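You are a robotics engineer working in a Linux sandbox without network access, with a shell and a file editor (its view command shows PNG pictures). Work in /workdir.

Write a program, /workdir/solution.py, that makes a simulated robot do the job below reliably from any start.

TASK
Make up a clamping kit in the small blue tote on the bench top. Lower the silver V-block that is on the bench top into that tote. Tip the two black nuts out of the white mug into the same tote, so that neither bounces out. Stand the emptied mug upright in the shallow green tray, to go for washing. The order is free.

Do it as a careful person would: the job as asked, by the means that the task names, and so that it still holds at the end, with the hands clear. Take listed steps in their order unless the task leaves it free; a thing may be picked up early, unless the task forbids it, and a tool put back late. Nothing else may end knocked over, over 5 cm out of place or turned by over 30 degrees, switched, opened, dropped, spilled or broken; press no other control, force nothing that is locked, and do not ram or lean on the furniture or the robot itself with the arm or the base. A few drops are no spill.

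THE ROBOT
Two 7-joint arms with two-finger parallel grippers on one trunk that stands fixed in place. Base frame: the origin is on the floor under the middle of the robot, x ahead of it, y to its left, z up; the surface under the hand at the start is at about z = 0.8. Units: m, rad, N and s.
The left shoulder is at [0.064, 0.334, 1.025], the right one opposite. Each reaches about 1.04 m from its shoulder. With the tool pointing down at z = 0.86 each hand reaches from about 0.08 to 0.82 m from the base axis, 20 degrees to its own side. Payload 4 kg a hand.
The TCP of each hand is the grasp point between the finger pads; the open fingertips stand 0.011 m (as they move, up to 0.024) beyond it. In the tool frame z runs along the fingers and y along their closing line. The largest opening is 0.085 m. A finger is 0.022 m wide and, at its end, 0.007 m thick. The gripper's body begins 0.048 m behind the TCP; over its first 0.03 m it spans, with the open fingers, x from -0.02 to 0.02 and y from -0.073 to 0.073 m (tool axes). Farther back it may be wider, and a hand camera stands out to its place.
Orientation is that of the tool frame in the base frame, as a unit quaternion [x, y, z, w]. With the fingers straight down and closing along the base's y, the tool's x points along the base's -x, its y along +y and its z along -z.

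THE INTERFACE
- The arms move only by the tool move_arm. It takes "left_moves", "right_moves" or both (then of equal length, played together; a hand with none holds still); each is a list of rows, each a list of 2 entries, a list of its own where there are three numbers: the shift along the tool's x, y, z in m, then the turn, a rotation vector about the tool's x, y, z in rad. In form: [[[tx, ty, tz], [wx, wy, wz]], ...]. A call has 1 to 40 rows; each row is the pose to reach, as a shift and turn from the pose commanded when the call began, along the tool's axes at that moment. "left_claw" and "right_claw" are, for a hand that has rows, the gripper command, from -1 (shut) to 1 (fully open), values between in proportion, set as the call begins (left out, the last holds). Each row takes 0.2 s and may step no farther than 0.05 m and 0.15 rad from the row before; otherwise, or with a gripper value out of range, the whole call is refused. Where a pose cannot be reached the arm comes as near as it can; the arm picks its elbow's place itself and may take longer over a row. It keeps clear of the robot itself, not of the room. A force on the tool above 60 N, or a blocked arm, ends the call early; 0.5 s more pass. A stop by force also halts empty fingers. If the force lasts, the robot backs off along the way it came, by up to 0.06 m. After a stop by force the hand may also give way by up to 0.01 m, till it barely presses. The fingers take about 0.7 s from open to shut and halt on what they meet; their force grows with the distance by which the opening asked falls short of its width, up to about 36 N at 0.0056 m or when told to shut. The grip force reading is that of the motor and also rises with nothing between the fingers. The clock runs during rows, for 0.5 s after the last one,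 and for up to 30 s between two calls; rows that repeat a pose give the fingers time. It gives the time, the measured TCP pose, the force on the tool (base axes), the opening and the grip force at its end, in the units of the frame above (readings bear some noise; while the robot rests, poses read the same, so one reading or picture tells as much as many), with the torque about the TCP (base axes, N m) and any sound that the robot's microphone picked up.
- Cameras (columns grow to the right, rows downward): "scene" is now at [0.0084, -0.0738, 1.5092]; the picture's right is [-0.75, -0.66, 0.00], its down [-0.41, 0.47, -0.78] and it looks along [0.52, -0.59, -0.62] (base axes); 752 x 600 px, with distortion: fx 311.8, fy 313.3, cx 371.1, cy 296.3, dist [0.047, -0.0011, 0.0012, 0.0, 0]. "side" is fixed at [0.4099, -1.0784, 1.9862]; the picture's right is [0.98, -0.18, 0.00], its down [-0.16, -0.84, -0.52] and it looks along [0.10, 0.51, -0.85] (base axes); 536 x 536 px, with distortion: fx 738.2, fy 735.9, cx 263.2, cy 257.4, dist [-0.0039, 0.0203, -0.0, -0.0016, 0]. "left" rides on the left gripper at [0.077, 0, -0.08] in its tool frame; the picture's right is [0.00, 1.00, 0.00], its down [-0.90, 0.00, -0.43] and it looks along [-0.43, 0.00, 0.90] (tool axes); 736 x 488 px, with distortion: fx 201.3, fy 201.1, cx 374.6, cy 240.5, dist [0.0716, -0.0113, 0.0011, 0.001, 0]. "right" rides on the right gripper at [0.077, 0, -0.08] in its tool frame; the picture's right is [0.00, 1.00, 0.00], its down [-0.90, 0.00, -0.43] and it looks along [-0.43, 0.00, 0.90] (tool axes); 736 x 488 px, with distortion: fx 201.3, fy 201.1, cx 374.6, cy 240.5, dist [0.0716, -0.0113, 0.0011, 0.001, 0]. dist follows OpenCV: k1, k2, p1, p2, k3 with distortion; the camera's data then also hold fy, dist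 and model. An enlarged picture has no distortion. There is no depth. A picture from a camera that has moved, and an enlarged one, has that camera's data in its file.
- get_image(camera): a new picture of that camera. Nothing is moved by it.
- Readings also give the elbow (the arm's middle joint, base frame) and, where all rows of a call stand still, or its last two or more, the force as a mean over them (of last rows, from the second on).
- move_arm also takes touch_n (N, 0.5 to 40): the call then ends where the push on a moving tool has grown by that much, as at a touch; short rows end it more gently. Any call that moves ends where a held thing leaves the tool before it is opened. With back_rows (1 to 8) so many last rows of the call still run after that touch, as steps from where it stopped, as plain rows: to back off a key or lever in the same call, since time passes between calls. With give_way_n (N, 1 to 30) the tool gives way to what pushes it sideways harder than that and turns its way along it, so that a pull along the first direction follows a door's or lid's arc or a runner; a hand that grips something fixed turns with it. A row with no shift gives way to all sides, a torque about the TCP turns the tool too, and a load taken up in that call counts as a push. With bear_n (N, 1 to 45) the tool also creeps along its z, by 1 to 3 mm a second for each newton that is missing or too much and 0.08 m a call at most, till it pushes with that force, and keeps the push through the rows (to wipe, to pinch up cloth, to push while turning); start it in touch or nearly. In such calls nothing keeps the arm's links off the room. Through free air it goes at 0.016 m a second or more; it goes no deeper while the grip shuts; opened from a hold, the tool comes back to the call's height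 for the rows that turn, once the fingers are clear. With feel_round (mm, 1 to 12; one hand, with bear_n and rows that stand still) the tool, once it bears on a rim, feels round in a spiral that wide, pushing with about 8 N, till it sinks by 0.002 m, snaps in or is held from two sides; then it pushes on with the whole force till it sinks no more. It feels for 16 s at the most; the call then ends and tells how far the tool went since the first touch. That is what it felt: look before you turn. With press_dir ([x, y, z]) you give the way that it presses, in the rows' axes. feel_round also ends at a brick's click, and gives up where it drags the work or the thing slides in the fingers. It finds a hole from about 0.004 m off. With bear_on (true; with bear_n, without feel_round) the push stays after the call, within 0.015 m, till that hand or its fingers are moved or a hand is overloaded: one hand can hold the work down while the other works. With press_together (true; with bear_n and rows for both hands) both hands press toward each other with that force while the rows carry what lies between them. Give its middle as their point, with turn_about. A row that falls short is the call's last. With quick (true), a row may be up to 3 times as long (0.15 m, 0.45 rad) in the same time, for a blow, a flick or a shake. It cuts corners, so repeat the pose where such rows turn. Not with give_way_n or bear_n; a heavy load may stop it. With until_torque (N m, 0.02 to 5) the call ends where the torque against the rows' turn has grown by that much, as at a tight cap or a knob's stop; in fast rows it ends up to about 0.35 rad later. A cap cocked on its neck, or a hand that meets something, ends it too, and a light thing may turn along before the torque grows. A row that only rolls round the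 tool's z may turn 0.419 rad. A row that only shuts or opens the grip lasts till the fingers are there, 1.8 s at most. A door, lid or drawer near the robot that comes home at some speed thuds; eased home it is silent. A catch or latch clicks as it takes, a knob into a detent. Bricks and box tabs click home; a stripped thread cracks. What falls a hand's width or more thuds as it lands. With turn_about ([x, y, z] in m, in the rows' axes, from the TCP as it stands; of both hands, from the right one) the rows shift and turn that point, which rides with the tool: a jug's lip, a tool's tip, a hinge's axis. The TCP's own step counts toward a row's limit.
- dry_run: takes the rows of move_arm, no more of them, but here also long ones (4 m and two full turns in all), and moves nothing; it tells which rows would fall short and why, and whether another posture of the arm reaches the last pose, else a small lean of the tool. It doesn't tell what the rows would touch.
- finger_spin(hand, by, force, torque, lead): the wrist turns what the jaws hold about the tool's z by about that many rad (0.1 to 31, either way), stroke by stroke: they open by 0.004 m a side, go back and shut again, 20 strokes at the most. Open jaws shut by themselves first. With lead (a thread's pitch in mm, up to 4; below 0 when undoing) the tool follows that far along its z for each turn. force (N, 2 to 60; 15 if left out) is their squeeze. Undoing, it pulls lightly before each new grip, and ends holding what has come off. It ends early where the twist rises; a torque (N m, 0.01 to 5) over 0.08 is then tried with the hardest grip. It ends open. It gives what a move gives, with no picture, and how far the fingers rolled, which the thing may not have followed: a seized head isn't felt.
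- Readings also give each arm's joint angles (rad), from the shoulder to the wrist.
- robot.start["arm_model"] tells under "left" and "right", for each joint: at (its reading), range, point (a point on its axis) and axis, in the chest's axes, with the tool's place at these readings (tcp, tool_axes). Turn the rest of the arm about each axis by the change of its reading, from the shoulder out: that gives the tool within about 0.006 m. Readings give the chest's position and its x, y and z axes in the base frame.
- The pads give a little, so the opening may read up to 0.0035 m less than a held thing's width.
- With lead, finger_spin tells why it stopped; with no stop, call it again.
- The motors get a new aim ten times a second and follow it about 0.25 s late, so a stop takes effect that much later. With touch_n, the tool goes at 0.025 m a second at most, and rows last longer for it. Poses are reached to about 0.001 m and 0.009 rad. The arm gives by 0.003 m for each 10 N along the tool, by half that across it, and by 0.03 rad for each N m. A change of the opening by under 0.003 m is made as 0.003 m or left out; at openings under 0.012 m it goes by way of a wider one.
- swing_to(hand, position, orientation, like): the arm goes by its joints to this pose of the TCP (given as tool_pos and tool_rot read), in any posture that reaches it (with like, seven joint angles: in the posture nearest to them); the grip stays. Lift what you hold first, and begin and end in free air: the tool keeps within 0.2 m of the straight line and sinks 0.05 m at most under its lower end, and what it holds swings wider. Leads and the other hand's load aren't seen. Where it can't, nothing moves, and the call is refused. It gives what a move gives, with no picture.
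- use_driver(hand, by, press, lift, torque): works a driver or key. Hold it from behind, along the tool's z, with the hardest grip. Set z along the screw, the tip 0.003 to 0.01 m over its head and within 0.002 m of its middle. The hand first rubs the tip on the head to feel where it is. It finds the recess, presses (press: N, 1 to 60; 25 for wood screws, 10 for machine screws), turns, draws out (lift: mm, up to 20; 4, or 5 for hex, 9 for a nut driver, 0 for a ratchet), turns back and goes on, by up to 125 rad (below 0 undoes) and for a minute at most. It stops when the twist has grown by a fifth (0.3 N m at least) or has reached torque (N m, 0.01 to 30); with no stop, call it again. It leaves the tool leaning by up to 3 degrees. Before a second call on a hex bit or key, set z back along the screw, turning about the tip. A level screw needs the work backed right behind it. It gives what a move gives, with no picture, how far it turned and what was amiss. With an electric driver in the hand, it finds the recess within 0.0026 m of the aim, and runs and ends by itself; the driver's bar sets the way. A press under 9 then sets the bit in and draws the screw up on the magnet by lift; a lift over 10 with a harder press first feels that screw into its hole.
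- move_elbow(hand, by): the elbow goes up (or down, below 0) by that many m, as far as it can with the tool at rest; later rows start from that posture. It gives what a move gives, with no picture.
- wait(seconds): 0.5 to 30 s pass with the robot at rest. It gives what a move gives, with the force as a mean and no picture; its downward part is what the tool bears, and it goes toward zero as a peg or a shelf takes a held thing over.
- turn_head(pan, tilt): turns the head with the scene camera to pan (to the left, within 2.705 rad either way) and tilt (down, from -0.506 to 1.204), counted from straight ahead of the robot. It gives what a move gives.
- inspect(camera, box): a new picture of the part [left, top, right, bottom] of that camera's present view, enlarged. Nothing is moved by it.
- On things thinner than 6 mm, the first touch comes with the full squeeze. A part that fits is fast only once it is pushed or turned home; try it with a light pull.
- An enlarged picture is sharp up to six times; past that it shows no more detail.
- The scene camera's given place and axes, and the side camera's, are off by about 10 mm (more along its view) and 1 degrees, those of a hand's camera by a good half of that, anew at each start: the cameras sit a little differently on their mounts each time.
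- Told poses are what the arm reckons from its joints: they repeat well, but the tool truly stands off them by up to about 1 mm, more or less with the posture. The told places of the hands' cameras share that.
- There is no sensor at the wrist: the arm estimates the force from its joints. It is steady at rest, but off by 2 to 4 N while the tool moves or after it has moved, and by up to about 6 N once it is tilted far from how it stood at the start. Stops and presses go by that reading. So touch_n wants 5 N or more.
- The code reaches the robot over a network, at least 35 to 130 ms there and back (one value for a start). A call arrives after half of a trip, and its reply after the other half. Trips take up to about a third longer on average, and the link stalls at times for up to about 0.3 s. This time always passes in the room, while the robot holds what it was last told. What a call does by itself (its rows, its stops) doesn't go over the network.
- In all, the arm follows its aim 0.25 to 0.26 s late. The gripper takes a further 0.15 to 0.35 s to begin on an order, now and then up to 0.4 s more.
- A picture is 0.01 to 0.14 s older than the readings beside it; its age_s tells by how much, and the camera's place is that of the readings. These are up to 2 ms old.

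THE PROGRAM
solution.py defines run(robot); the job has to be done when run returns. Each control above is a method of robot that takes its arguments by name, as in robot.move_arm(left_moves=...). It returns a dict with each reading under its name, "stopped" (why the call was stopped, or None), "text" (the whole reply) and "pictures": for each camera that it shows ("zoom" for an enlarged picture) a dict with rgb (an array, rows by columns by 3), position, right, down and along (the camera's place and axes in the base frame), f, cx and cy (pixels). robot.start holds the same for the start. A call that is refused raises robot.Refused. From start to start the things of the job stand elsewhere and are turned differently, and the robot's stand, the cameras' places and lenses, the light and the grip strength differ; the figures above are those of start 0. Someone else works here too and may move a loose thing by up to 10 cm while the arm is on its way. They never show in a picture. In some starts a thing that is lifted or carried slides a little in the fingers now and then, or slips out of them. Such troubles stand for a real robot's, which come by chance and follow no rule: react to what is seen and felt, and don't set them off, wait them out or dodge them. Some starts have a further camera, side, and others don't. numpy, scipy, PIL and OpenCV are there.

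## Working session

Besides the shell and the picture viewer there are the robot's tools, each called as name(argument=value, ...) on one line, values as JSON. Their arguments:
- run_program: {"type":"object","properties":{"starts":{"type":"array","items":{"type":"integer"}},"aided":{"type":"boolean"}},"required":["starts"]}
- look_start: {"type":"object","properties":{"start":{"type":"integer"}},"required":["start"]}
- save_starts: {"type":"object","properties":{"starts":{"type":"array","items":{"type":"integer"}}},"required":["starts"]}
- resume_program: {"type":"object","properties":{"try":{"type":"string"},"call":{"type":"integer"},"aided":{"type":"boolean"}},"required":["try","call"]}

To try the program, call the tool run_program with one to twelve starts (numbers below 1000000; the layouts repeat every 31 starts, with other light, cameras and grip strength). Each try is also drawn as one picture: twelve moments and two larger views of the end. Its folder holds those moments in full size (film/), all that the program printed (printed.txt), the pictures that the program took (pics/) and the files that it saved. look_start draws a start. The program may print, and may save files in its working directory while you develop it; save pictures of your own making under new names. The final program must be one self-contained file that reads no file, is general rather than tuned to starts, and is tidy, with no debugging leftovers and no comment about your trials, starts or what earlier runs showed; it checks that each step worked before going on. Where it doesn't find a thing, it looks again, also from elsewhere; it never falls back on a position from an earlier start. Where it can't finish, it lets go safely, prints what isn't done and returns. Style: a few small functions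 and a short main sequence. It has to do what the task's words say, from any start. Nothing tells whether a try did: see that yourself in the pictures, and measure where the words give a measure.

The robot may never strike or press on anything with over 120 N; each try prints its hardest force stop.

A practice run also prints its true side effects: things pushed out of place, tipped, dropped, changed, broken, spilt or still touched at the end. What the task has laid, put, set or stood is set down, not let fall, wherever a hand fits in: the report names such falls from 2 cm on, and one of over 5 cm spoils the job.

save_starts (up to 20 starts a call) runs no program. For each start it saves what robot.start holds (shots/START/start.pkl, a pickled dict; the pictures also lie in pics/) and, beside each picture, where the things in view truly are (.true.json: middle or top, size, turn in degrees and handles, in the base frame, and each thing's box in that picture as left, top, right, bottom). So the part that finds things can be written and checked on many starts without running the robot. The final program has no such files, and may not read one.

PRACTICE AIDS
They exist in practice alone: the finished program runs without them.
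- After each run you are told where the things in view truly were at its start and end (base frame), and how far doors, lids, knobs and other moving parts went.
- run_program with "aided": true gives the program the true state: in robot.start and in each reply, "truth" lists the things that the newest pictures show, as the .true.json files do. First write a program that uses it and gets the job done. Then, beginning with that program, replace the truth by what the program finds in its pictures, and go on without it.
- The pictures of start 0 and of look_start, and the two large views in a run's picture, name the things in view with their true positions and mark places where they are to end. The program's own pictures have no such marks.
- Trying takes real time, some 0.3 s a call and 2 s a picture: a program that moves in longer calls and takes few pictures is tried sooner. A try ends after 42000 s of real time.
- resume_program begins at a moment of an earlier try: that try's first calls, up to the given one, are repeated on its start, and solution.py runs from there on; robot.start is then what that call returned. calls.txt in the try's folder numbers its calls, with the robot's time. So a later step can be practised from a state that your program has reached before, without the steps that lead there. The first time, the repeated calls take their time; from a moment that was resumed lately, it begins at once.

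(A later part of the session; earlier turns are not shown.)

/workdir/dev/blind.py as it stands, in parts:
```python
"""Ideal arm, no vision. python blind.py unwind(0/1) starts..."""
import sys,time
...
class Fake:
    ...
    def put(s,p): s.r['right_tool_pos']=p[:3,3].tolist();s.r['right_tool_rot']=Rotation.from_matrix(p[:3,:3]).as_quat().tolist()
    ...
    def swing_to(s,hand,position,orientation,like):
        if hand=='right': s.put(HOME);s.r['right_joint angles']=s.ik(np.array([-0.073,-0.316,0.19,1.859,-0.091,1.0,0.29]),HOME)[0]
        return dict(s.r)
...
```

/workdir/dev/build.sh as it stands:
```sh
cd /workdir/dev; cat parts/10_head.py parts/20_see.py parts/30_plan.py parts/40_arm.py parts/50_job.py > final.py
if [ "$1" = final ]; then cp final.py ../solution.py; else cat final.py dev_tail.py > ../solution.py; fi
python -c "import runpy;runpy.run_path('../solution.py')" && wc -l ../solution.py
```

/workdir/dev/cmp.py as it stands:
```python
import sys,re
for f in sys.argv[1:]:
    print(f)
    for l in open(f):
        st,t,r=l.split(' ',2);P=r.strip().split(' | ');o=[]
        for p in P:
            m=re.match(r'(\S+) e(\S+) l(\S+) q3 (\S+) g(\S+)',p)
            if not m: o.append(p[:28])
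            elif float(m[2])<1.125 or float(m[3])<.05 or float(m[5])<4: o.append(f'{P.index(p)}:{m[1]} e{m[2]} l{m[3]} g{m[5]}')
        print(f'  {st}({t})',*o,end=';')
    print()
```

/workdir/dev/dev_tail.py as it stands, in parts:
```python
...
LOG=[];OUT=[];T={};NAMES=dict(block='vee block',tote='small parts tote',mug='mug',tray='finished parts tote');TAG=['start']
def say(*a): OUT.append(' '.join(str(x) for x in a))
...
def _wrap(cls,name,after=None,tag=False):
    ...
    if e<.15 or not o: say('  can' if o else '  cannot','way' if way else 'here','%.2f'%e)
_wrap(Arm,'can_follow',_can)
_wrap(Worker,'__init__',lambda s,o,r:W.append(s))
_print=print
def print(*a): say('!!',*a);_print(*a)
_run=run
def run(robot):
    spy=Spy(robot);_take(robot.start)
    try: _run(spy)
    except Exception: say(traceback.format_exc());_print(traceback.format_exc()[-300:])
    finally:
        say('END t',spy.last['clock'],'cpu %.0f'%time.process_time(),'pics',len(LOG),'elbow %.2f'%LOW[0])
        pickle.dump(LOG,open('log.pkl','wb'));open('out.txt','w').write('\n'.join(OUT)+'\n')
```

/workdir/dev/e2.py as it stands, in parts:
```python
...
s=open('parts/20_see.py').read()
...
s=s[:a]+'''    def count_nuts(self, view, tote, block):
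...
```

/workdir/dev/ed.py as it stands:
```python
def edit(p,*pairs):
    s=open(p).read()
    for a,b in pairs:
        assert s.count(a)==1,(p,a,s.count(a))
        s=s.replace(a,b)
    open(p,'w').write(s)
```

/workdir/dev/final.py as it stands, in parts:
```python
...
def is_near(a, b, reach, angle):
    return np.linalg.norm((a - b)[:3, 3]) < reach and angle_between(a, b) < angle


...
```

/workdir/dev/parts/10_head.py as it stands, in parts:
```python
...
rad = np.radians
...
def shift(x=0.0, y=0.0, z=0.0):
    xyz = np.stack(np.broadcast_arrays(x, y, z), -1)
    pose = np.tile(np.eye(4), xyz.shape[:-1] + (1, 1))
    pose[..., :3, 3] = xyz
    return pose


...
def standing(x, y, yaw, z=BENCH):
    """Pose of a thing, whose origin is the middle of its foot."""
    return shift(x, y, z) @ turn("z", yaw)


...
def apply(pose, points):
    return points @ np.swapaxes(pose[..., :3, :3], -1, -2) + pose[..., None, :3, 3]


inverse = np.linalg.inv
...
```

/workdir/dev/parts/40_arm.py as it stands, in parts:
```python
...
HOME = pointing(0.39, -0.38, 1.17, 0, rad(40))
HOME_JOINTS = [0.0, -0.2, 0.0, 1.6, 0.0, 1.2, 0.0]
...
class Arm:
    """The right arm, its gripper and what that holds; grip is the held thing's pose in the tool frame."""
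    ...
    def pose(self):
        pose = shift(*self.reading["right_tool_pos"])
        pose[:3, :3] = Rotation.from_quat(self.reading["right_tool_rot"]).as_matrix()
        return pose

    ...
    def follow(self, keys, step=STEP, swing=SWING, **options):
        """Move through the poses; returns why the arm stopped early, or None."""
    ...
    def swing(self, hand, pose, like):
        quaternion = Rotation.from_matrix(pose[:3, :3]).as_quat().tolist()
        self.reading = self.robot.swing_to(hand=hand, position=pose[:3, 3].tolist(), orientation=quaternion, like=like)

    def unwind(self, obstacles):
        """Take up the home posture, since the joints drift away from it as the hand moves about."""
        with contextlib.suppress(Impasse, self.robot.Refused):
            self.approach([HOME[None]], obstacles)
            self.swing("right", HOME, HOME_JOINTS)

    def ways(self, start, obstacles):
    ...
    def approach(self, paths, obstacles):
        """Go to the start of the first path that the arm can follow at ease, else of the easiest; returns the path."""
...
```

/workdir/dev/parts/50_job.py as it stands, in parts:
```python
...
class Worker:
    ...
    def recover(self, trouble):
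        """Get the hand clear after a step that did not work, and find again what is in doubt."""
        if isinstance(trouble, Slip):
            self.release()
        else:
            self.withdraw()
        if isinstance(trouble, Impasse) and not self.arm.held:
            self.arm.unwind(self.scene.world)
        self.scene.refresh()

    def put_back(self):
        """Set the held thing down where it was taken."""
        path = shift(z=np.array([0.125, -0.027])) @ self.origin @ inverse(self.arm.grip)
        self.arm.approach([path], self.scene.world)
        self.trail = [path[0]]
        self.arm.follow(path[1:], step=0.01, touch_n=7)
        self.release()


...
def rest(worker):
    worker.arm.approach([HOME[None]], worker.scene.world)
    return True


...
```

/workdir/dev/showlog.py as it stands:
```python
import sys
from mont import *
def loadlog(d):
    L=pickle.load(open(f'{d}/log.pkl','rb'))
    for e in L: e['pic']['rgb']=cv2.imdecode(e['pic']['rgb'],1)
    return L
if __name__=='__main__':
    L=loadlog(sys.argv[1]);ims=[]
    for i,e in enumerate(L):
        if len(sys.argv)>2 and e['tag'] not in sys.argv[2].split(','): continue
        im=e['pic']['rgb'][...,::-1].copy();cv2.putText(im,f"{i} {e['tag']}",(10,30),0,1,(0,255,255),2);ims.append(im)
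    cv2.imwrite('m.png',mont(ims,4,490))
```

```bash
cd /workdir/dev; cat > e5.py <<'E'
from ed import edit
edit('parts/40_arm.py',
('''        with contextlib.suppress(Impasse, self.robot.Refused):
            self.approach([HOME[None]], obstacles)
            self.swing("right", HOME, HOME_JOINTS)
''','''        homeward = (HOME - self.pose)[:3, 3]
        with contextlib.suppress(Impasse):
            self.approach([HOME[None], *(shift(*share * homeward) @ self.pose[None] for share in (0.8, 0.5))], obstacles)
        with contextlib.suppress(self.robot.Refused):
            self.swing("right", HOME, HOME_JOINTS)
'''))
edit('parts/40_arm.py',('''            self.approach([HOME[None], *(shift(*share * homeward) @ self.pose[None] for share in (0.8, 0.5))], obstacles)
''','''            self.approach([HOME[None], *nearer], obstacles)
'''),('''        homeward = (HOME - self.pose)[:3, 3]
''','''        nearer = [shift(*share * (HOME - self.pose)[:3, 3]) @ self.pose[None] for share in (0.8, 0.5)]
'''))
edit('parts/50_job.py',('''    worker.arm.approach([HOME[None]], worker.scene.world)
    return True''','''    if not worker.arm.held:
        worker.arm.unwind(worker.scene.world)
    return True'''))
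edit('dev_tail.py',("_wrap(Arm,'can_follow',_can)","""_wrap(Arm,'can_follow',_can)
def _fol(s,o,keys,**k):
    m=(s.pose-keys[-1])[:3,3]*1e3
    if np.linalg.norm(m)>5 and not s.reading['stopped']: say('  miss',m.round(),'z %.3f'%s.pose[2,3],'F',s.reading['right_ft_force'],[l[:150] for l in s.reading['text'].split('\\n') if 'short' in l])
_wrap(Arm,'follow',_fol)
_sw=Arm.swing
def _swing(s,hand,*a):
    far=np.linalg.norm((s.pose-HOME)[:3,3]);q=s.reading['right_joint angles'];_sw(s,hand,*a)
    if hand=='right' and (s.reading['stopped'] or far>.02 and LOG): say('  swing from %.2f'%far,q,s.reading['stopped'])
Arm.swing=_swing"""))
edit('blind.py',("        if hand=='right': s.put(HOME)","        if hand=='right' and OUT and not is_near(s.arm.pose,HOME,.01,.1): OUT.append('swing %.2f z%.2f'%(np.linalg.norm((s.arm.pose-HOME)[:3,3]),s.arm.pose[2,3]))\n        if hand=='right': s.put(HOME)"))
E
python e5.py; sh build.sh; export OMP_NUM_THREADS=1 OPENBLAS_NUM_THREADS=1; (python blind.py 1 $(seq 0 2 30) > a.txt 2>&1 &) ; timeout 570 python blind.py 1 $(seq 1 2 30) > b.txt 2>&1; sleep 120; python cmp.py a.txt b.txt
```

```text
1299 ../solution.py
a.txt
  0(10s) 3:83/64 e1.28 l-0.2 g14;  2(17s) 2:-86/62 e1.22 l0.4 g0;  4(21s) swing 0.23 z1.11;  6(11s) 3:83/65 e1.31 l-0.1 g13;  8(35s) 3:59/83 e1.24 l-0.0 g15 4:41/61 e1.27 l-0.0 g13;  10(9s);  12(33s) 3:-16/94 e1.12 l0.0 g14;  14(8s);  16(23s);  18(33s) 3:-47/70 e1.04 l-0.0 g15;  20(33s) 0:-1/61 e1.12 l0.5 g7 1:-12/47 e1.15 l0.6 g-0 3:-34/106 e1.12 l0.2 g15;  22(10s);  24(14s);  26(10s);  28(12s);  30(29s) 1:-31/38 e1.14 l0.4 g1 4:47/59 e1.17 l0.1 g2;
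b.txt
  1(11s) swing 0.15 z1.13;  3(8s);  5(13s);  7(10s);  9(19s);  11(10s);  13(9s);  15(9s);  17(13s);  19(10s) 3:51/61 e1.28 l0.0 g14;  21(8s) 3:-41/111 e1.12 l0.2 g14 swing 0.05 z1.15;  23(19s);  25(30s);  27(18s);  29(15s);
```

```bash
cd /workdir/dev; cat > e6.py <<'E'
from ed import edit
edit('parts/50_job.py',
('''        if isinstance(trouble, Impasse) and not self.arm.held:
            self.arm.unwind(self.scene.world)
''','''        if isinstance(trouble, Impasse):
            self.start_afresh()
'''),
('''    def put_back(self):''','''    def start_afresh(self):
        """Set down what is held, to take it in another way, and unwind the arm."""
        with contextlib.suppress(Impasse):
            if self.arm.held:
                self.dead_ends.append(self.origin @ inverse(self.arm.grip))
                self.put_back()
            self.arm.unwind(self.scene.world)

    def put_back(self):'''),
('''        self.arm.approach([path], self.scene.world)
        self.trail = [path[0]]
        self.arm.follow(path[1:], step''','''        if not is_near(self.arm.pose, path[0], 0.05, 0.2):
            self.arm.approach([path], self.scene.world)
        self.trail = [path[0]]
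        self.arm.follow(path, step'''))
E
python e6.py; sh build.sh; awk 'length>120{print FILENAME": "FNR": "length}' parts/*; python blind.py 1 3
```

```text
1308 ../solution.py
parts/50_job.py: 97: 123
3 9s -9/46 e1.21 l0.5 q3 0.4 g39 | 3/18 e1.29 l1.0 q3 0.4 g14 | -75/69 e1.25 l0.2 q3 0.3 g39 | -55/63 e1.32 l0.3 q3 0.0 g14 | -76/68 e1.17 l0.4 q3 0.3 g15
```

run_program(starts=[144,154,146,126,142,136,132,130], aided=true)

```text
start 144: the program ran to its end; ended at 202 s after 127 calls; force stops 0; side effects: none; picture: runs/032_start144/film.png
truly, at the start (base frame, m): vee block middle [1.003, -0.099, 0.82], turned 117.0 degrees; small parts tote middle [0.942, -0.284, 0.85], turned -34.0 degrees; mug middle [0.746, -0.166, 0.847], turned -45.0 degrees; flange nut middle [0.722, -0.142, 0.815], turned -45.0 degrees; finished parts tote top [0.649, 0.154, 0.805], turned 123.0 degrees; die block middle [0.366, 0.072, 0.81], turned -48.0 degrees; die block middle [0.424, 0.128, 0.81], turned -43.0 degrees; die block middle [0.43, 0.008, 0.81], turned -44.0 degrees; die block middle [0.486, 0.066, 0.81], turned -42.0 degrees; die block middle [0.493, -0.054, 0.81], turned -45.0 degrees; die block middle [0.549, 0.003, 0.81], turned -44.0 degrees; finished parts tote middle [0.649, 0.154, 0.84], turned 123.0 degrees
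truly, at the end (base frame, m): vee block middle [0.968, -0.281, 0.825], turned 97.0 degrees; small parts tote middle [0.941, -0.284, 0.85], turned -34.0 degrees; mug middle [0.693, 0.148, 0.852], turned -56.0 degrees; tee nut middle [0.878, -0.256, 0.814], turned 106.0 degrees; flange nut middle [0.928, -0.209, 0.817], turned -69.0 degrees; finished parts tote top [0.649, 0.154, 0.805], turned 123.0 degrees
truly, parts that move: grinding room bench first drawer slides from 0 (shut) to 372 (open) mm: 0 at the start, 0 to 0 on the way, 0 at the end

start 154: the program ran to its end; ended at 204 s after 131 calls; force stops 0; side effects: none; picture: runs/032_start154/film.png
truly, at the start (base frame, m): vee block middle [0.938, -0.065, 0.82], turned 165.0 degrees; small parts tote middle [0.934, -0.309, 0.85], turned 45.0 degrees; mug middle [0.735, -0.154, 0.847], turned -45.0 degrees; tee nut middle [0.733, -0.153, 0.816], turned -45.0 degrees; flange nut middle [0.711, -0.131, 0.815], turned -45.0 degrees; finished parts tote top [0.747, 0.207, 0.805], turned -20.0 degrees; die block middle [0.355, 0.084, 0.81], turned -48.0 degrees; die block middle [0.418, 0.021, 0.81], turned -43.0 degrees; die block middle [0.411, 0.14, 0.81], turned -43.0 degrees; die block middle [0.474, 0.078, 0.81], turned -42.0 degrees; die block middle [0.481, -0.042, 0.81], turned -45.0 degrees; die block middle [0.537, 0.015, 0.81], turned -44.0 degrees; die block middle [0.547, -0.107, 0.81], turned -46.0 degrees; die block middle [0.602, -0.051, 0.81], turned -41.0 degrees
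truly, at the end (base frame, m): vee block middle [0.931, -0.322, 0.825], turned 139.0 degrees; small parts tote middle [0.931, -0.307, 0.85], turned 45.0 degrees; mug middle [0.799, 0.215, 0.852], turned -37.0 degrees; tee nut middle [0.995, -0.26, 0.814], turned -61.0 degrees; flange nut middle [0.976, -0.273, 0.817], turned 14.0 degrees; finished parts tote top [0.747, 0.207, 0.805], turned -20.0 degrees
truly, parts that move: grinding room bench first drawer slides from 0 (shut) to 372 (open) mm: 0 at the start, 0 to 0 on the way, 0 at the end

start 146: the program ran to its end; ended at 208 s after 127 calls; force stops 0; side effects: none; picture: runs/032_start146/film.png
truly, at the start (base frame, m): vee block middle [0.782, -0.479, 0.82], turned -5.0 degrees; small parts tote middle [0.8, -0.751, 0.85], turned -158.0 degrees; mug middle [0.629, -0.438, 0.847], turned -90.0 degrees; tee nut middle [0.629, -0.436, 0.816], turned -90.0 degrees; flange nut middle [0.629, -0.404, 0.815], turned -90.0 degrees; finished parts tote top [0.786, -0.119, 0.805], turned -94.0 degrees; die block middle [0.529, -0.001, 0.81], turned -93.0 degrees; die block middle [0.53, -0.091, 0.81], turned -89.0 degrees
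truly, at the end (base frame, m): vee block middle [0.813, -0.766, 0.825], turned -22.0 degrees; small parts tote middle [0.8, -0.751, 0.85], turned -158.0 degrees; mug middle [0.816, -0.126, 0.852], turned 24.0 degrees; tee nut middle [0.816, -0.708, 0.814], turned 72.0 degrees; flange nut middle [0.863, -0.752, 0.817], turned -105.0 degrees; finished parts tote top [0.786, -0.119, 0.805], turned -94.0 degrees; die block middle [0.531, -0.272, 0.81], turned -91.0 degrees; die block middle [0.609, -0.271, 0.81], turned -86.0 degrees; die block middle [0.53, -0.179, 0.81], turned -90.0 degrees
truly, parts that move: grinding room bench first drawer slides from 0 (shut) to 372 (open) mm: 0 at the start, 0 to 0 on the way, 0 at the end; grinding room bench second drawer slides from 0 (shut) to 372 (open) mm: 0 at the start, 0 to 0 on the way, 0 at the end

start 126: the program ran to its end; ended at 180 s after 126 calls; force stops 0; side effects: none; picture: runs/032_start126/film.png
truly, at the start (base frame, m): vee block middle [0.841, -0.632, 0.82], turned -166.0 degrees; small parts tote middle [0.475, -0.476, 0.85], turned 82.0 degrees; mug middle [0.621, -0.438, 0.847], turned -90.0 degrees; flange nut middle [0.621, -0.404, 0.815], turned -90.0 degrees; finished parts tote top [0.789, -0.271, 0.805], turned -84.0 degrees; die block middle [0.521, -0.001, 0.81], turned -93.0 degrees; die block middle [0.521, -0.091, 0.81], turned -88.0 degrees; die block middle [0.601, -0.002, 0.81], turned -88.0 degrees; die block middle [0.601, -0.09, 0.81], turned -88.0 degrees; die block middle [0.521, -0.179, 0.81], turned -90.0 degrees; die block middle [0.601, -0.179, 0.81], turned -89.0 degrees; die block middle [0.522, -0.272, 0.81], turned -91.0 degrees
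truly, at the end (base frame, m): vee block middle [0.478, -0.502, 0.825], turned 135.0 degrees; small parts tote middle [0.475, -0.476, 0.85], turned 82.0 degrees; mug middle [0.814, -0.303, 0.852], turned -60.0 degrees; tee nut middle [0.525, -0.453, 0.814], turned 146.0 degrees; flange nut middle [0.531, -0.401, 0.813], turned -41.0 degrees; finished parts tote top [0.789, -0.271, 0.805], turned -84.0 degrees; die block middle [0.522, -0.272, 0.81], turned -91.0 degrees; die block middle [0.601, -0.271, 0.81], turned -86.0 degrees; die block middle [0.521, -0.179, 0.81], turned -90.0 degrees
truly, parts that move: grinding room bench first drawer slides from 0 (shut) to 372 (open) mm: 0 at the start, 0 to 0 on the way, 0 at the end

start 142: the program ran to its end; ended at 189 s after 127 calls; force stops 0; side effects: none; picture: runs/032_start142/film.png
truly, at the start (base frame, m): vee block middle [0.703, -0.491, 0.82], turned 12.0 degrees; small parts tote middle [0.437, -0.654, 0.85], turned 55.0 degrees; mug middle [0.465, -0.438, 0.847], turned -90.0 degrees; tee nut middle [0.465, -0.436, 0.816], turned -90.0 degrees; flange nut middle [0.465, -0.404, 0.815], turned -90.0 degrees; finished parts tote top [0.689, -0.28, 0.805], turned -120.0 degrees; die block middle [0.365, -0.091, 0.81], turned -89.0 degrees; die block middle [0.365, -0.001, 0.81], turned -93.0 degrees; die block middle [0.445, -0.09, 0.81], turned -88.0 degrees; die block middle [0.444, -0.002, 0.81], turned -88.0 degrees; die block middle [0.365, -0.179, 0.81], turned -90.0 degrees; die block middle [0.445, -0.179, 0.81], turned -89.0 degrees; die block middle [0.366, -0.272, 0.81], turned -91.0 degrees; die block middle [0.445, -0.271, 0.81], turned -86.0 degrees
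truly, at the end (base frame, m): vee block middle [0.45, -0.648, 0.825], turned 30.0 degrees; small parts tote middle [0.439, -0.656, 0.85], turned 56.0 degrees; mug middle [0.715, -0.283, 0.852], turned 6.0 degrees; tee nut middle [0.434, -0.722, 0.819], turned -8.0 degrees; flange nut middle [0.498, -0.656, 0.813], turned -179.0 degrees; finished parts tote top [0.689, -0.28, 0.805], turned -120.0 degrees; die block middle [0.366, -0.272, 0.81], turned -91.0 degrees; die block middle [0.445, -0.271, 0.81], turned -86.0 degrees; die block middle [0.365, -0.179, 0.81], turned -90.0 degrees; die block middle [0.445, -0.179, 0.81], turned -89.0 degrees
truly, parts that move: grinding room bench first drawer slides from 0 (shut) to 372 (open) mm: 0 at the start, 0 to 0 on the way, 0 at the end; grinding room bench second drawer slides from 0 (shut) to 372 (open) mm: 0 at the start, 0 to 0 on the way, 0 at the end

start 136: the program ran to its end; ended at 206 s after 138 calls; force stops 0; side effects: none; picture: runs/032_start136/film.png
truly, at the start (base frame, m): vee block middle [0.664, -0.493, 0.82], turned -151.0 degrees; small parts tote middle [0.574, -0.773, 0.85], turned -133.0 degrees; mug middle [0.447, -0.438, 0.847], turned -90.0 degrees; tee nut middle [0.447, -0.436, 0.816], turned -90.0 degrees; flange nut middle [0.447, -0.404, 0.815], turned -90.0 degrees; finished parts tote top [0.677, -0.187, 0.805], turned 62.0 degrees; die block middle [0.427, -0.09, 0.81], turned -88.0 degrees; die block middle [0.427, -0.002, 0.81], turned -88.0 degrees; die block middle [0.347, -0.091, 0.81], turned -89.0 degrees; die block middle [0.347, -0.001, 0.81], turned -93.0 degrees; die block middle [0.427, -0.179, 0.81], turned -89.0 degrees; die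 block middle [0.347, -0.179, 0.81], turned -90.0 degrees; die block middle [0.348, -0.272, 0.81], turned -91.0 degrees; die block middle [0.427, -0.271, 0.81], turned -86.0 degrees; finished parts tote middle [0.677, -0.187, 0.84], turned 62.0 degrees
truly, at the end (base frame, m): vee block middle [0.57, -0.756, 0.825], turned 138.0 degrees; small parts tote middle [0.576, -0.774, 0.85], turned -133.0 degrees; mug middle [0.716, -0.145, 0.852], turned 47.0 degrees; tee nut middle [0.646, -0.739, 0.816], turned -94.0 degrees; flange nut middle [0.599, -0.792, 0.817], turned -150.0 degrees; finished parts tote top [0.677, -0.187, 0.805], turned 62.0 degrees; die block middle [0.427, -0.271, 0.81], turned -86.0 degrees; die block middle [0.348, -0.272, 0.81], turned -91.0 degrees; die block middle [0.427, -0.179, 0.81], turned -89.0 degrees; die block middle [0.347, -0.179, 0.81], turned -90.0 degrees
truly, parts that move: grinding room bench first drawer slides from 0 (shut) to 372 (open) mm: 0 at the start, 0 to 0 on the way, 0 at the end; grinding room bench second drawer slides from 0 (shut) to 372 (open) mm: 0 at the start, 0 to 0 on the way, 0 at the end

start 132: the program ran to its end; ended at 247 s after 150 calls; force stops 0; side effects: none; picture: runs/032_start132/film.png
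truly, at the start (base frame, m): vee block middle [0.69, -0.704, 0.82], turned -33.0 degrees; small parts tote middle [0.34, -0.743, 0.85], turned -7.0 degrees; mug middle [0.422, -0.488, 0.847], turned -90.0 degrees; tee nut middle [0.422, -0.486, 0.816], turned -90.0 degrees; flange nut middle [0.422, -0.454, 0.815], turned -90.0 degrees; finished parts tote top [0.632, -0.256, 0.805], turned -95.0 degrees; die block middle [0.402, -0.052, 0.81], turned -88.0 degrees; die block middle [0.322, -0.051, 0.81], turned -93.0 degrees; die block middle [0.402, -0.14, 0.81], turned -88.0 degrees; die block middle [0.323, -0.141, 0.81], turned -88.0 degrees; die block middle [0.403, -0.229, 0.81], turned -89.0 degrees; die block middle [0.323, -0.229, 0.81], turned -90.0 degrees; die block middle [0.324, -0.322, 0.81], turned -91.0 degrees; die block middle [0.402, -0.321, 0.81], turned -86.0 degrees
truly, at the end (base frame, m): vee block middle [0.357, -0.752, 0.825], turned -64.0 degrees; small parts tote middle [0.34, -0.745, 0.85], turned -6.0 degrees; mug middle [0.671, -0.234, 0.852], turned 45.0 degrees; tee nut middle [0.277, -0.689, 0.816], turned -87.0 degrees; flange nut middle [0.322, -0.766, 0.817], turned 81.0 degrees; finished parts tote top [0.632, -0.256, 0.805], turned -95.0 degrees; die block middle [0.402, -0.321, 0.81], turned -86.0 degrees; die block middle [0.324, -0.322, 0.81], turned -91.0 degrees; die block middle [0.403, -0.229, 0.81], turned -89.0 degrees; die block middle [0.323, -0.229, 0.81], turned -90.0 degrees; die block middle [0.402, -0.14, 0.81], turned -88.0 degrees; die block middle [0.323, -0.141, 0.81], turned -88.0 degrees; finished parts tote middle [0.632, -0.256, 0.84], turned -95.0 degrees
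truly, parts that move: grinding room bench first drawer slides from 0 (shut) to 372 (open) mm: 0 at the start, 0 to 0 on the way, 0 at the end; grinding room bench second drawer slides from 0 (shut) to 372 (open) mm: 0 at the start, 0 to 0 on the way, 0 at the end
stow_block: the block slipped out of the fingers

start 130: the program ran to its end; ended at 193 s after 128 calls; force stops 0; side effects: none; picture: runs/032_start130/film.png
truly, at the start (base frame, m): vee block middle [0.747, -0.521, 0.82], turned -124.0 degrees; small parts tote middle [0.405, -0.634, 0.85], turned 42.0 degrees; mug middle [0.571, -0.438, 0.847], turned -90.0 degrees; flange nut middle [0.571, -0.404, 0.815], turned -90.0 degrees; finished parts tote top [0.791, -0.224, 0.805], turned -69.0 degrees; die block middle [0.471, -0.001, 0.81], turned -93.0 degrees; die block middle [0.472, -0.091, 0.81], turned -88.0 degrees; die block middle [0.551, -0.002, 0.81], turned -88.0 degrees; die block middle [0.551, -0.09, 0.81], turned -88.0 degrees; die block middle [0.472, -0.179, 0.81], turned -90.0 degrees; die block middle [0.552, -0.179, 0.81], turned -89.0 degrees; die block middle [0.473, -0.272, 0.81], turned -91.0 degrees; die block middle [0.552, -0.271, 0.81], turned -86.0 degrees
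truly, at the end (base frame, m): vee block middle [0.419, -0.626, 0.825], turned -105.0 degrees; small parts tote middle [0.404, -0.634, 0.85], turned 42.0 degrees; mug middle [0.844, -0.269, 0.852], turned -50.0 degrees; tee nut middle [0.366, -0.602, 0.816], turned 43.0 degrees; flange nut middle [0.317, -0.639, 0.817], turned 31.0 degrees; finished parts tote top [0.791, -0.224, 0.805], turned -69.0 degrees; die block middle [0.473, -0.272, 0.81], turned -91.0 degrees; die block middle [0.552, -0.271, 0.81], turned -86.0 degrees; die block middle [0.472, -0.179, 0.81], turned -90.0 degrees; die block middle [0.552, -0.179, 0.81], turned -89.0 degrees
truly, parts that move: grinding room bench first drawer slides from 0 (shut) to 372 (open) mm: 0 at the start, 0 to 0 on the way, 0 at the end; grinding room bench second drawer slides from 0 (shut) to 372 (open) mm: 0 at the start, 0 to 0 on the way, 0 at the end
```

```bash
cd /workdir/runs; for d in 032_*; do echo "$d: $(grep -E 'miss|swing|cannot|  can |NO |!!|GONE|END|count|gap -?[0-4]$' $d/out.txt | sed -E 's/ +/ /g; s/ q( -?[0-9.]+){7}//' | cut -c1-110 | tr '\n' '|' | cut -c1-700)"; done; cd ../dev; python - <<'E'
from pics import *
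import glob
# how near do the nuts end to the tote's walls, and how high
for d in sorted(glob.glob('../runs/032*')):
    e=loadlog(d)[-1];T={t['name']:t for t in e['truth']};t=T['small parts tote'];P=standing(*t['centre'][:2],rad(t['yaw']))
    print(d[-3:],[(apply(inverse(P),np.array([T[n]['centre']]))[0]*1e3).round().astype(int).tolist() for n in('vee block','tee nut','flange nut') if n in T],end='; ')
E
```

```text
032_start126:  end az-88 lean60 roll0 gap 1| #27 NO tray[-0.7,0.2,0.1] 0.08/0.08 0.15/0.44 | #28 NO tray[-0.7,0.2,0.1] 0.10/0.10 0.19/0.52 | #31 count 2|END t 180.1 cpu 19 pics 32 elbow 1.15|
032_start130:  #23 NO tote[0.5,1.8,-0.2] 0.29/0.29 0.29/0.29 | #27 NO tray[-1.6,0.1,0.5] 0.04/0.04 0.00/0.25 | #28 NO tray[-1.6,0.1,0.5] 0.08/0.08 0.00/0.25 | #31 count 2|END t 193.2 cpu 20 pics 32 elbow 1.17|
032_start132: !! stow_block: the block slipped out of the fingers| can here -0.01| can way 0.06| can here 0.15| #28 NO tote[0.8,-0.9,0.1] 0.27/0.27 0.23/0.31 | can way -0.05| can here 0.09| #32 NO tray[-0.8,0.4,-0.2] 0.08/0.08 0.00/0.27 | #33 NO tray[-0.8,0.4,-0.2] 0.12/0.12 0.00/0.25 | #36 count 2|END t 246.5 cpu 43 pics 37 elbow 0.99|
032_start136:  can here -0.10| cannot way -0.04| cannot way -0.04| cannot way -0.04| cannot way -0.04| cannot way -0.04| cannot way -0.04| cannot way -0.05| cannot way -0.06| can way -0.10| can here -0.04| #22 NO tote[0.0,1.0,-0.4] 0.31/0.31 0.21/0.31 | #23 NO tote[0.0,1.0,-0.4] 0.21/0.21 0.12/0.21 | #27 NO tray[-0.7,1.2,-0.4] 0.06/0.06 0.00/0.29 | #28 NO tray[-0.7,1.2,-0.4] 0.08/0.08 0.10/0.50 | #31 count 1| #32 count 2|END t 206.3 cpu 35 pics 33 elbow 1.01|
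032_start142:  can here -0.30| can here 0.13| #27 NO tray[0.5,-0.4,-0.4] 0.21/0.21 0.21/0.21 | #28 NO tray[0.5,-0.4,-0.4] 0.29/0.29 0.15/0.71 | #31 count 2|END t 189.2 cpu 20 pics 32 elbow 0.97|
032_start144:  can way 0.13| can here 0.13| end az2 lean55 roll-6 gap 2| miss [ -1. -0. -11.] z 0.878 F [-0.5, -1.2, -4.4] []| miss [1. 0. 7.] z 0.878 F [1.0, -1.4, -2.9] []| end az-4 lean39 roll5 touch foot 0.8153 gap 2| #22 NO tote[-0.2,0.3,0.1] 0.35/0.35 0.35/0.35 | #23 NO tote[-0.2,0.3,0.1] 0.29/0.29 0.19/0.31 | #27 NO tray[-1.2,-1.0,0.5] 0.10/0.10 0.08/0.38 | #28 NO tray[-1.2,-1.0,0.5] 0.15/0.15 0.08/0.35 | #31 count 2|END t 201.8 cpu 23 pics 32 elbow 1.11|
032_start146:  end az18 lean31 roll-6 touch foot 0.8075 gap 4| #22 NO tote[-0.6,1.2,-0.3] 0.19/0.19 0.10/0.17 | #23 NO tote[-0.6,1.2,-0.3] 0.12/0.12 0.15/0.35 | #27 NO tray[-0.3,0.8,-0.4] 0.12/0.12 0.12/0.21 | #28 NO tray[-0.3,0.8,-0.4] 0.21/0.21 0.15/0.21 | end az28 lean64 roll-0 touch foot 0.8102 gap 3| #31 count 3| can way 0.03| swing from 0.23 [0.661, 0.386, 1.452, 1.614, 2.578, -0.99, -2.777] None|END t 208.3 cpu 26 pics 32 elbow 1.14|
032_start154:  #11 NO block[-0.7,-0.4,-0.4] 0.59/1.00 0.59/1.00 0.39/1.00 0.39/1.00 0.75/1.00 0.59/1.00 | end az-36 lean39 roll-5 touch foot 0.8067 gap -2| #22 NO tote[1.8,-0.4,-0.3] 0.17/0.17 0.21/0.33 | #23 NO tote[1.8,-0.4,-0.3] 0.10/0.10 0.15/0.29 | can here 0.05| #27 NO tray[-0.5,-0.2,-0.1] 0.08/0.08 0.08/0.19 | #28 NO tray[-0.5,-0.2,-0.1] 0.12/0.12 0.12/0.40 | #29 NO mug[-1.0,-1.8,2.4] 0.64/1.00 0.64/1.00 0.33/1.00 0.50/1.00 | #32 count 2|END t 204.1 cpu 18 pics 33 elbow 1.11|
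126 [[-25, -7, 25], [30, -46, 14], [82, -45, 13]]; 130 [[17, -4, 25], [-7, 49, 16], [-68, 54, 17]]; 132 [[18, -5, 25], [-69, 49, 16], [-16, -23, 17]]; 136 [[-9, -17, 25], [-73, 27, 16], [-3, 29, 17]]; 142 [[13, -5, 25], [-58, -33, 19], [33, -49, 13]]; 144 [[21, 18, 25], [-68, -12, 14], [-53, 55, 17]]; 146 [[-6, 19, 25], [-31, -34, 14], [-58, 25, 17]]; 154 [[-11, -11, 25], [78, -12, 14], [56, -8, 17]]; 
```

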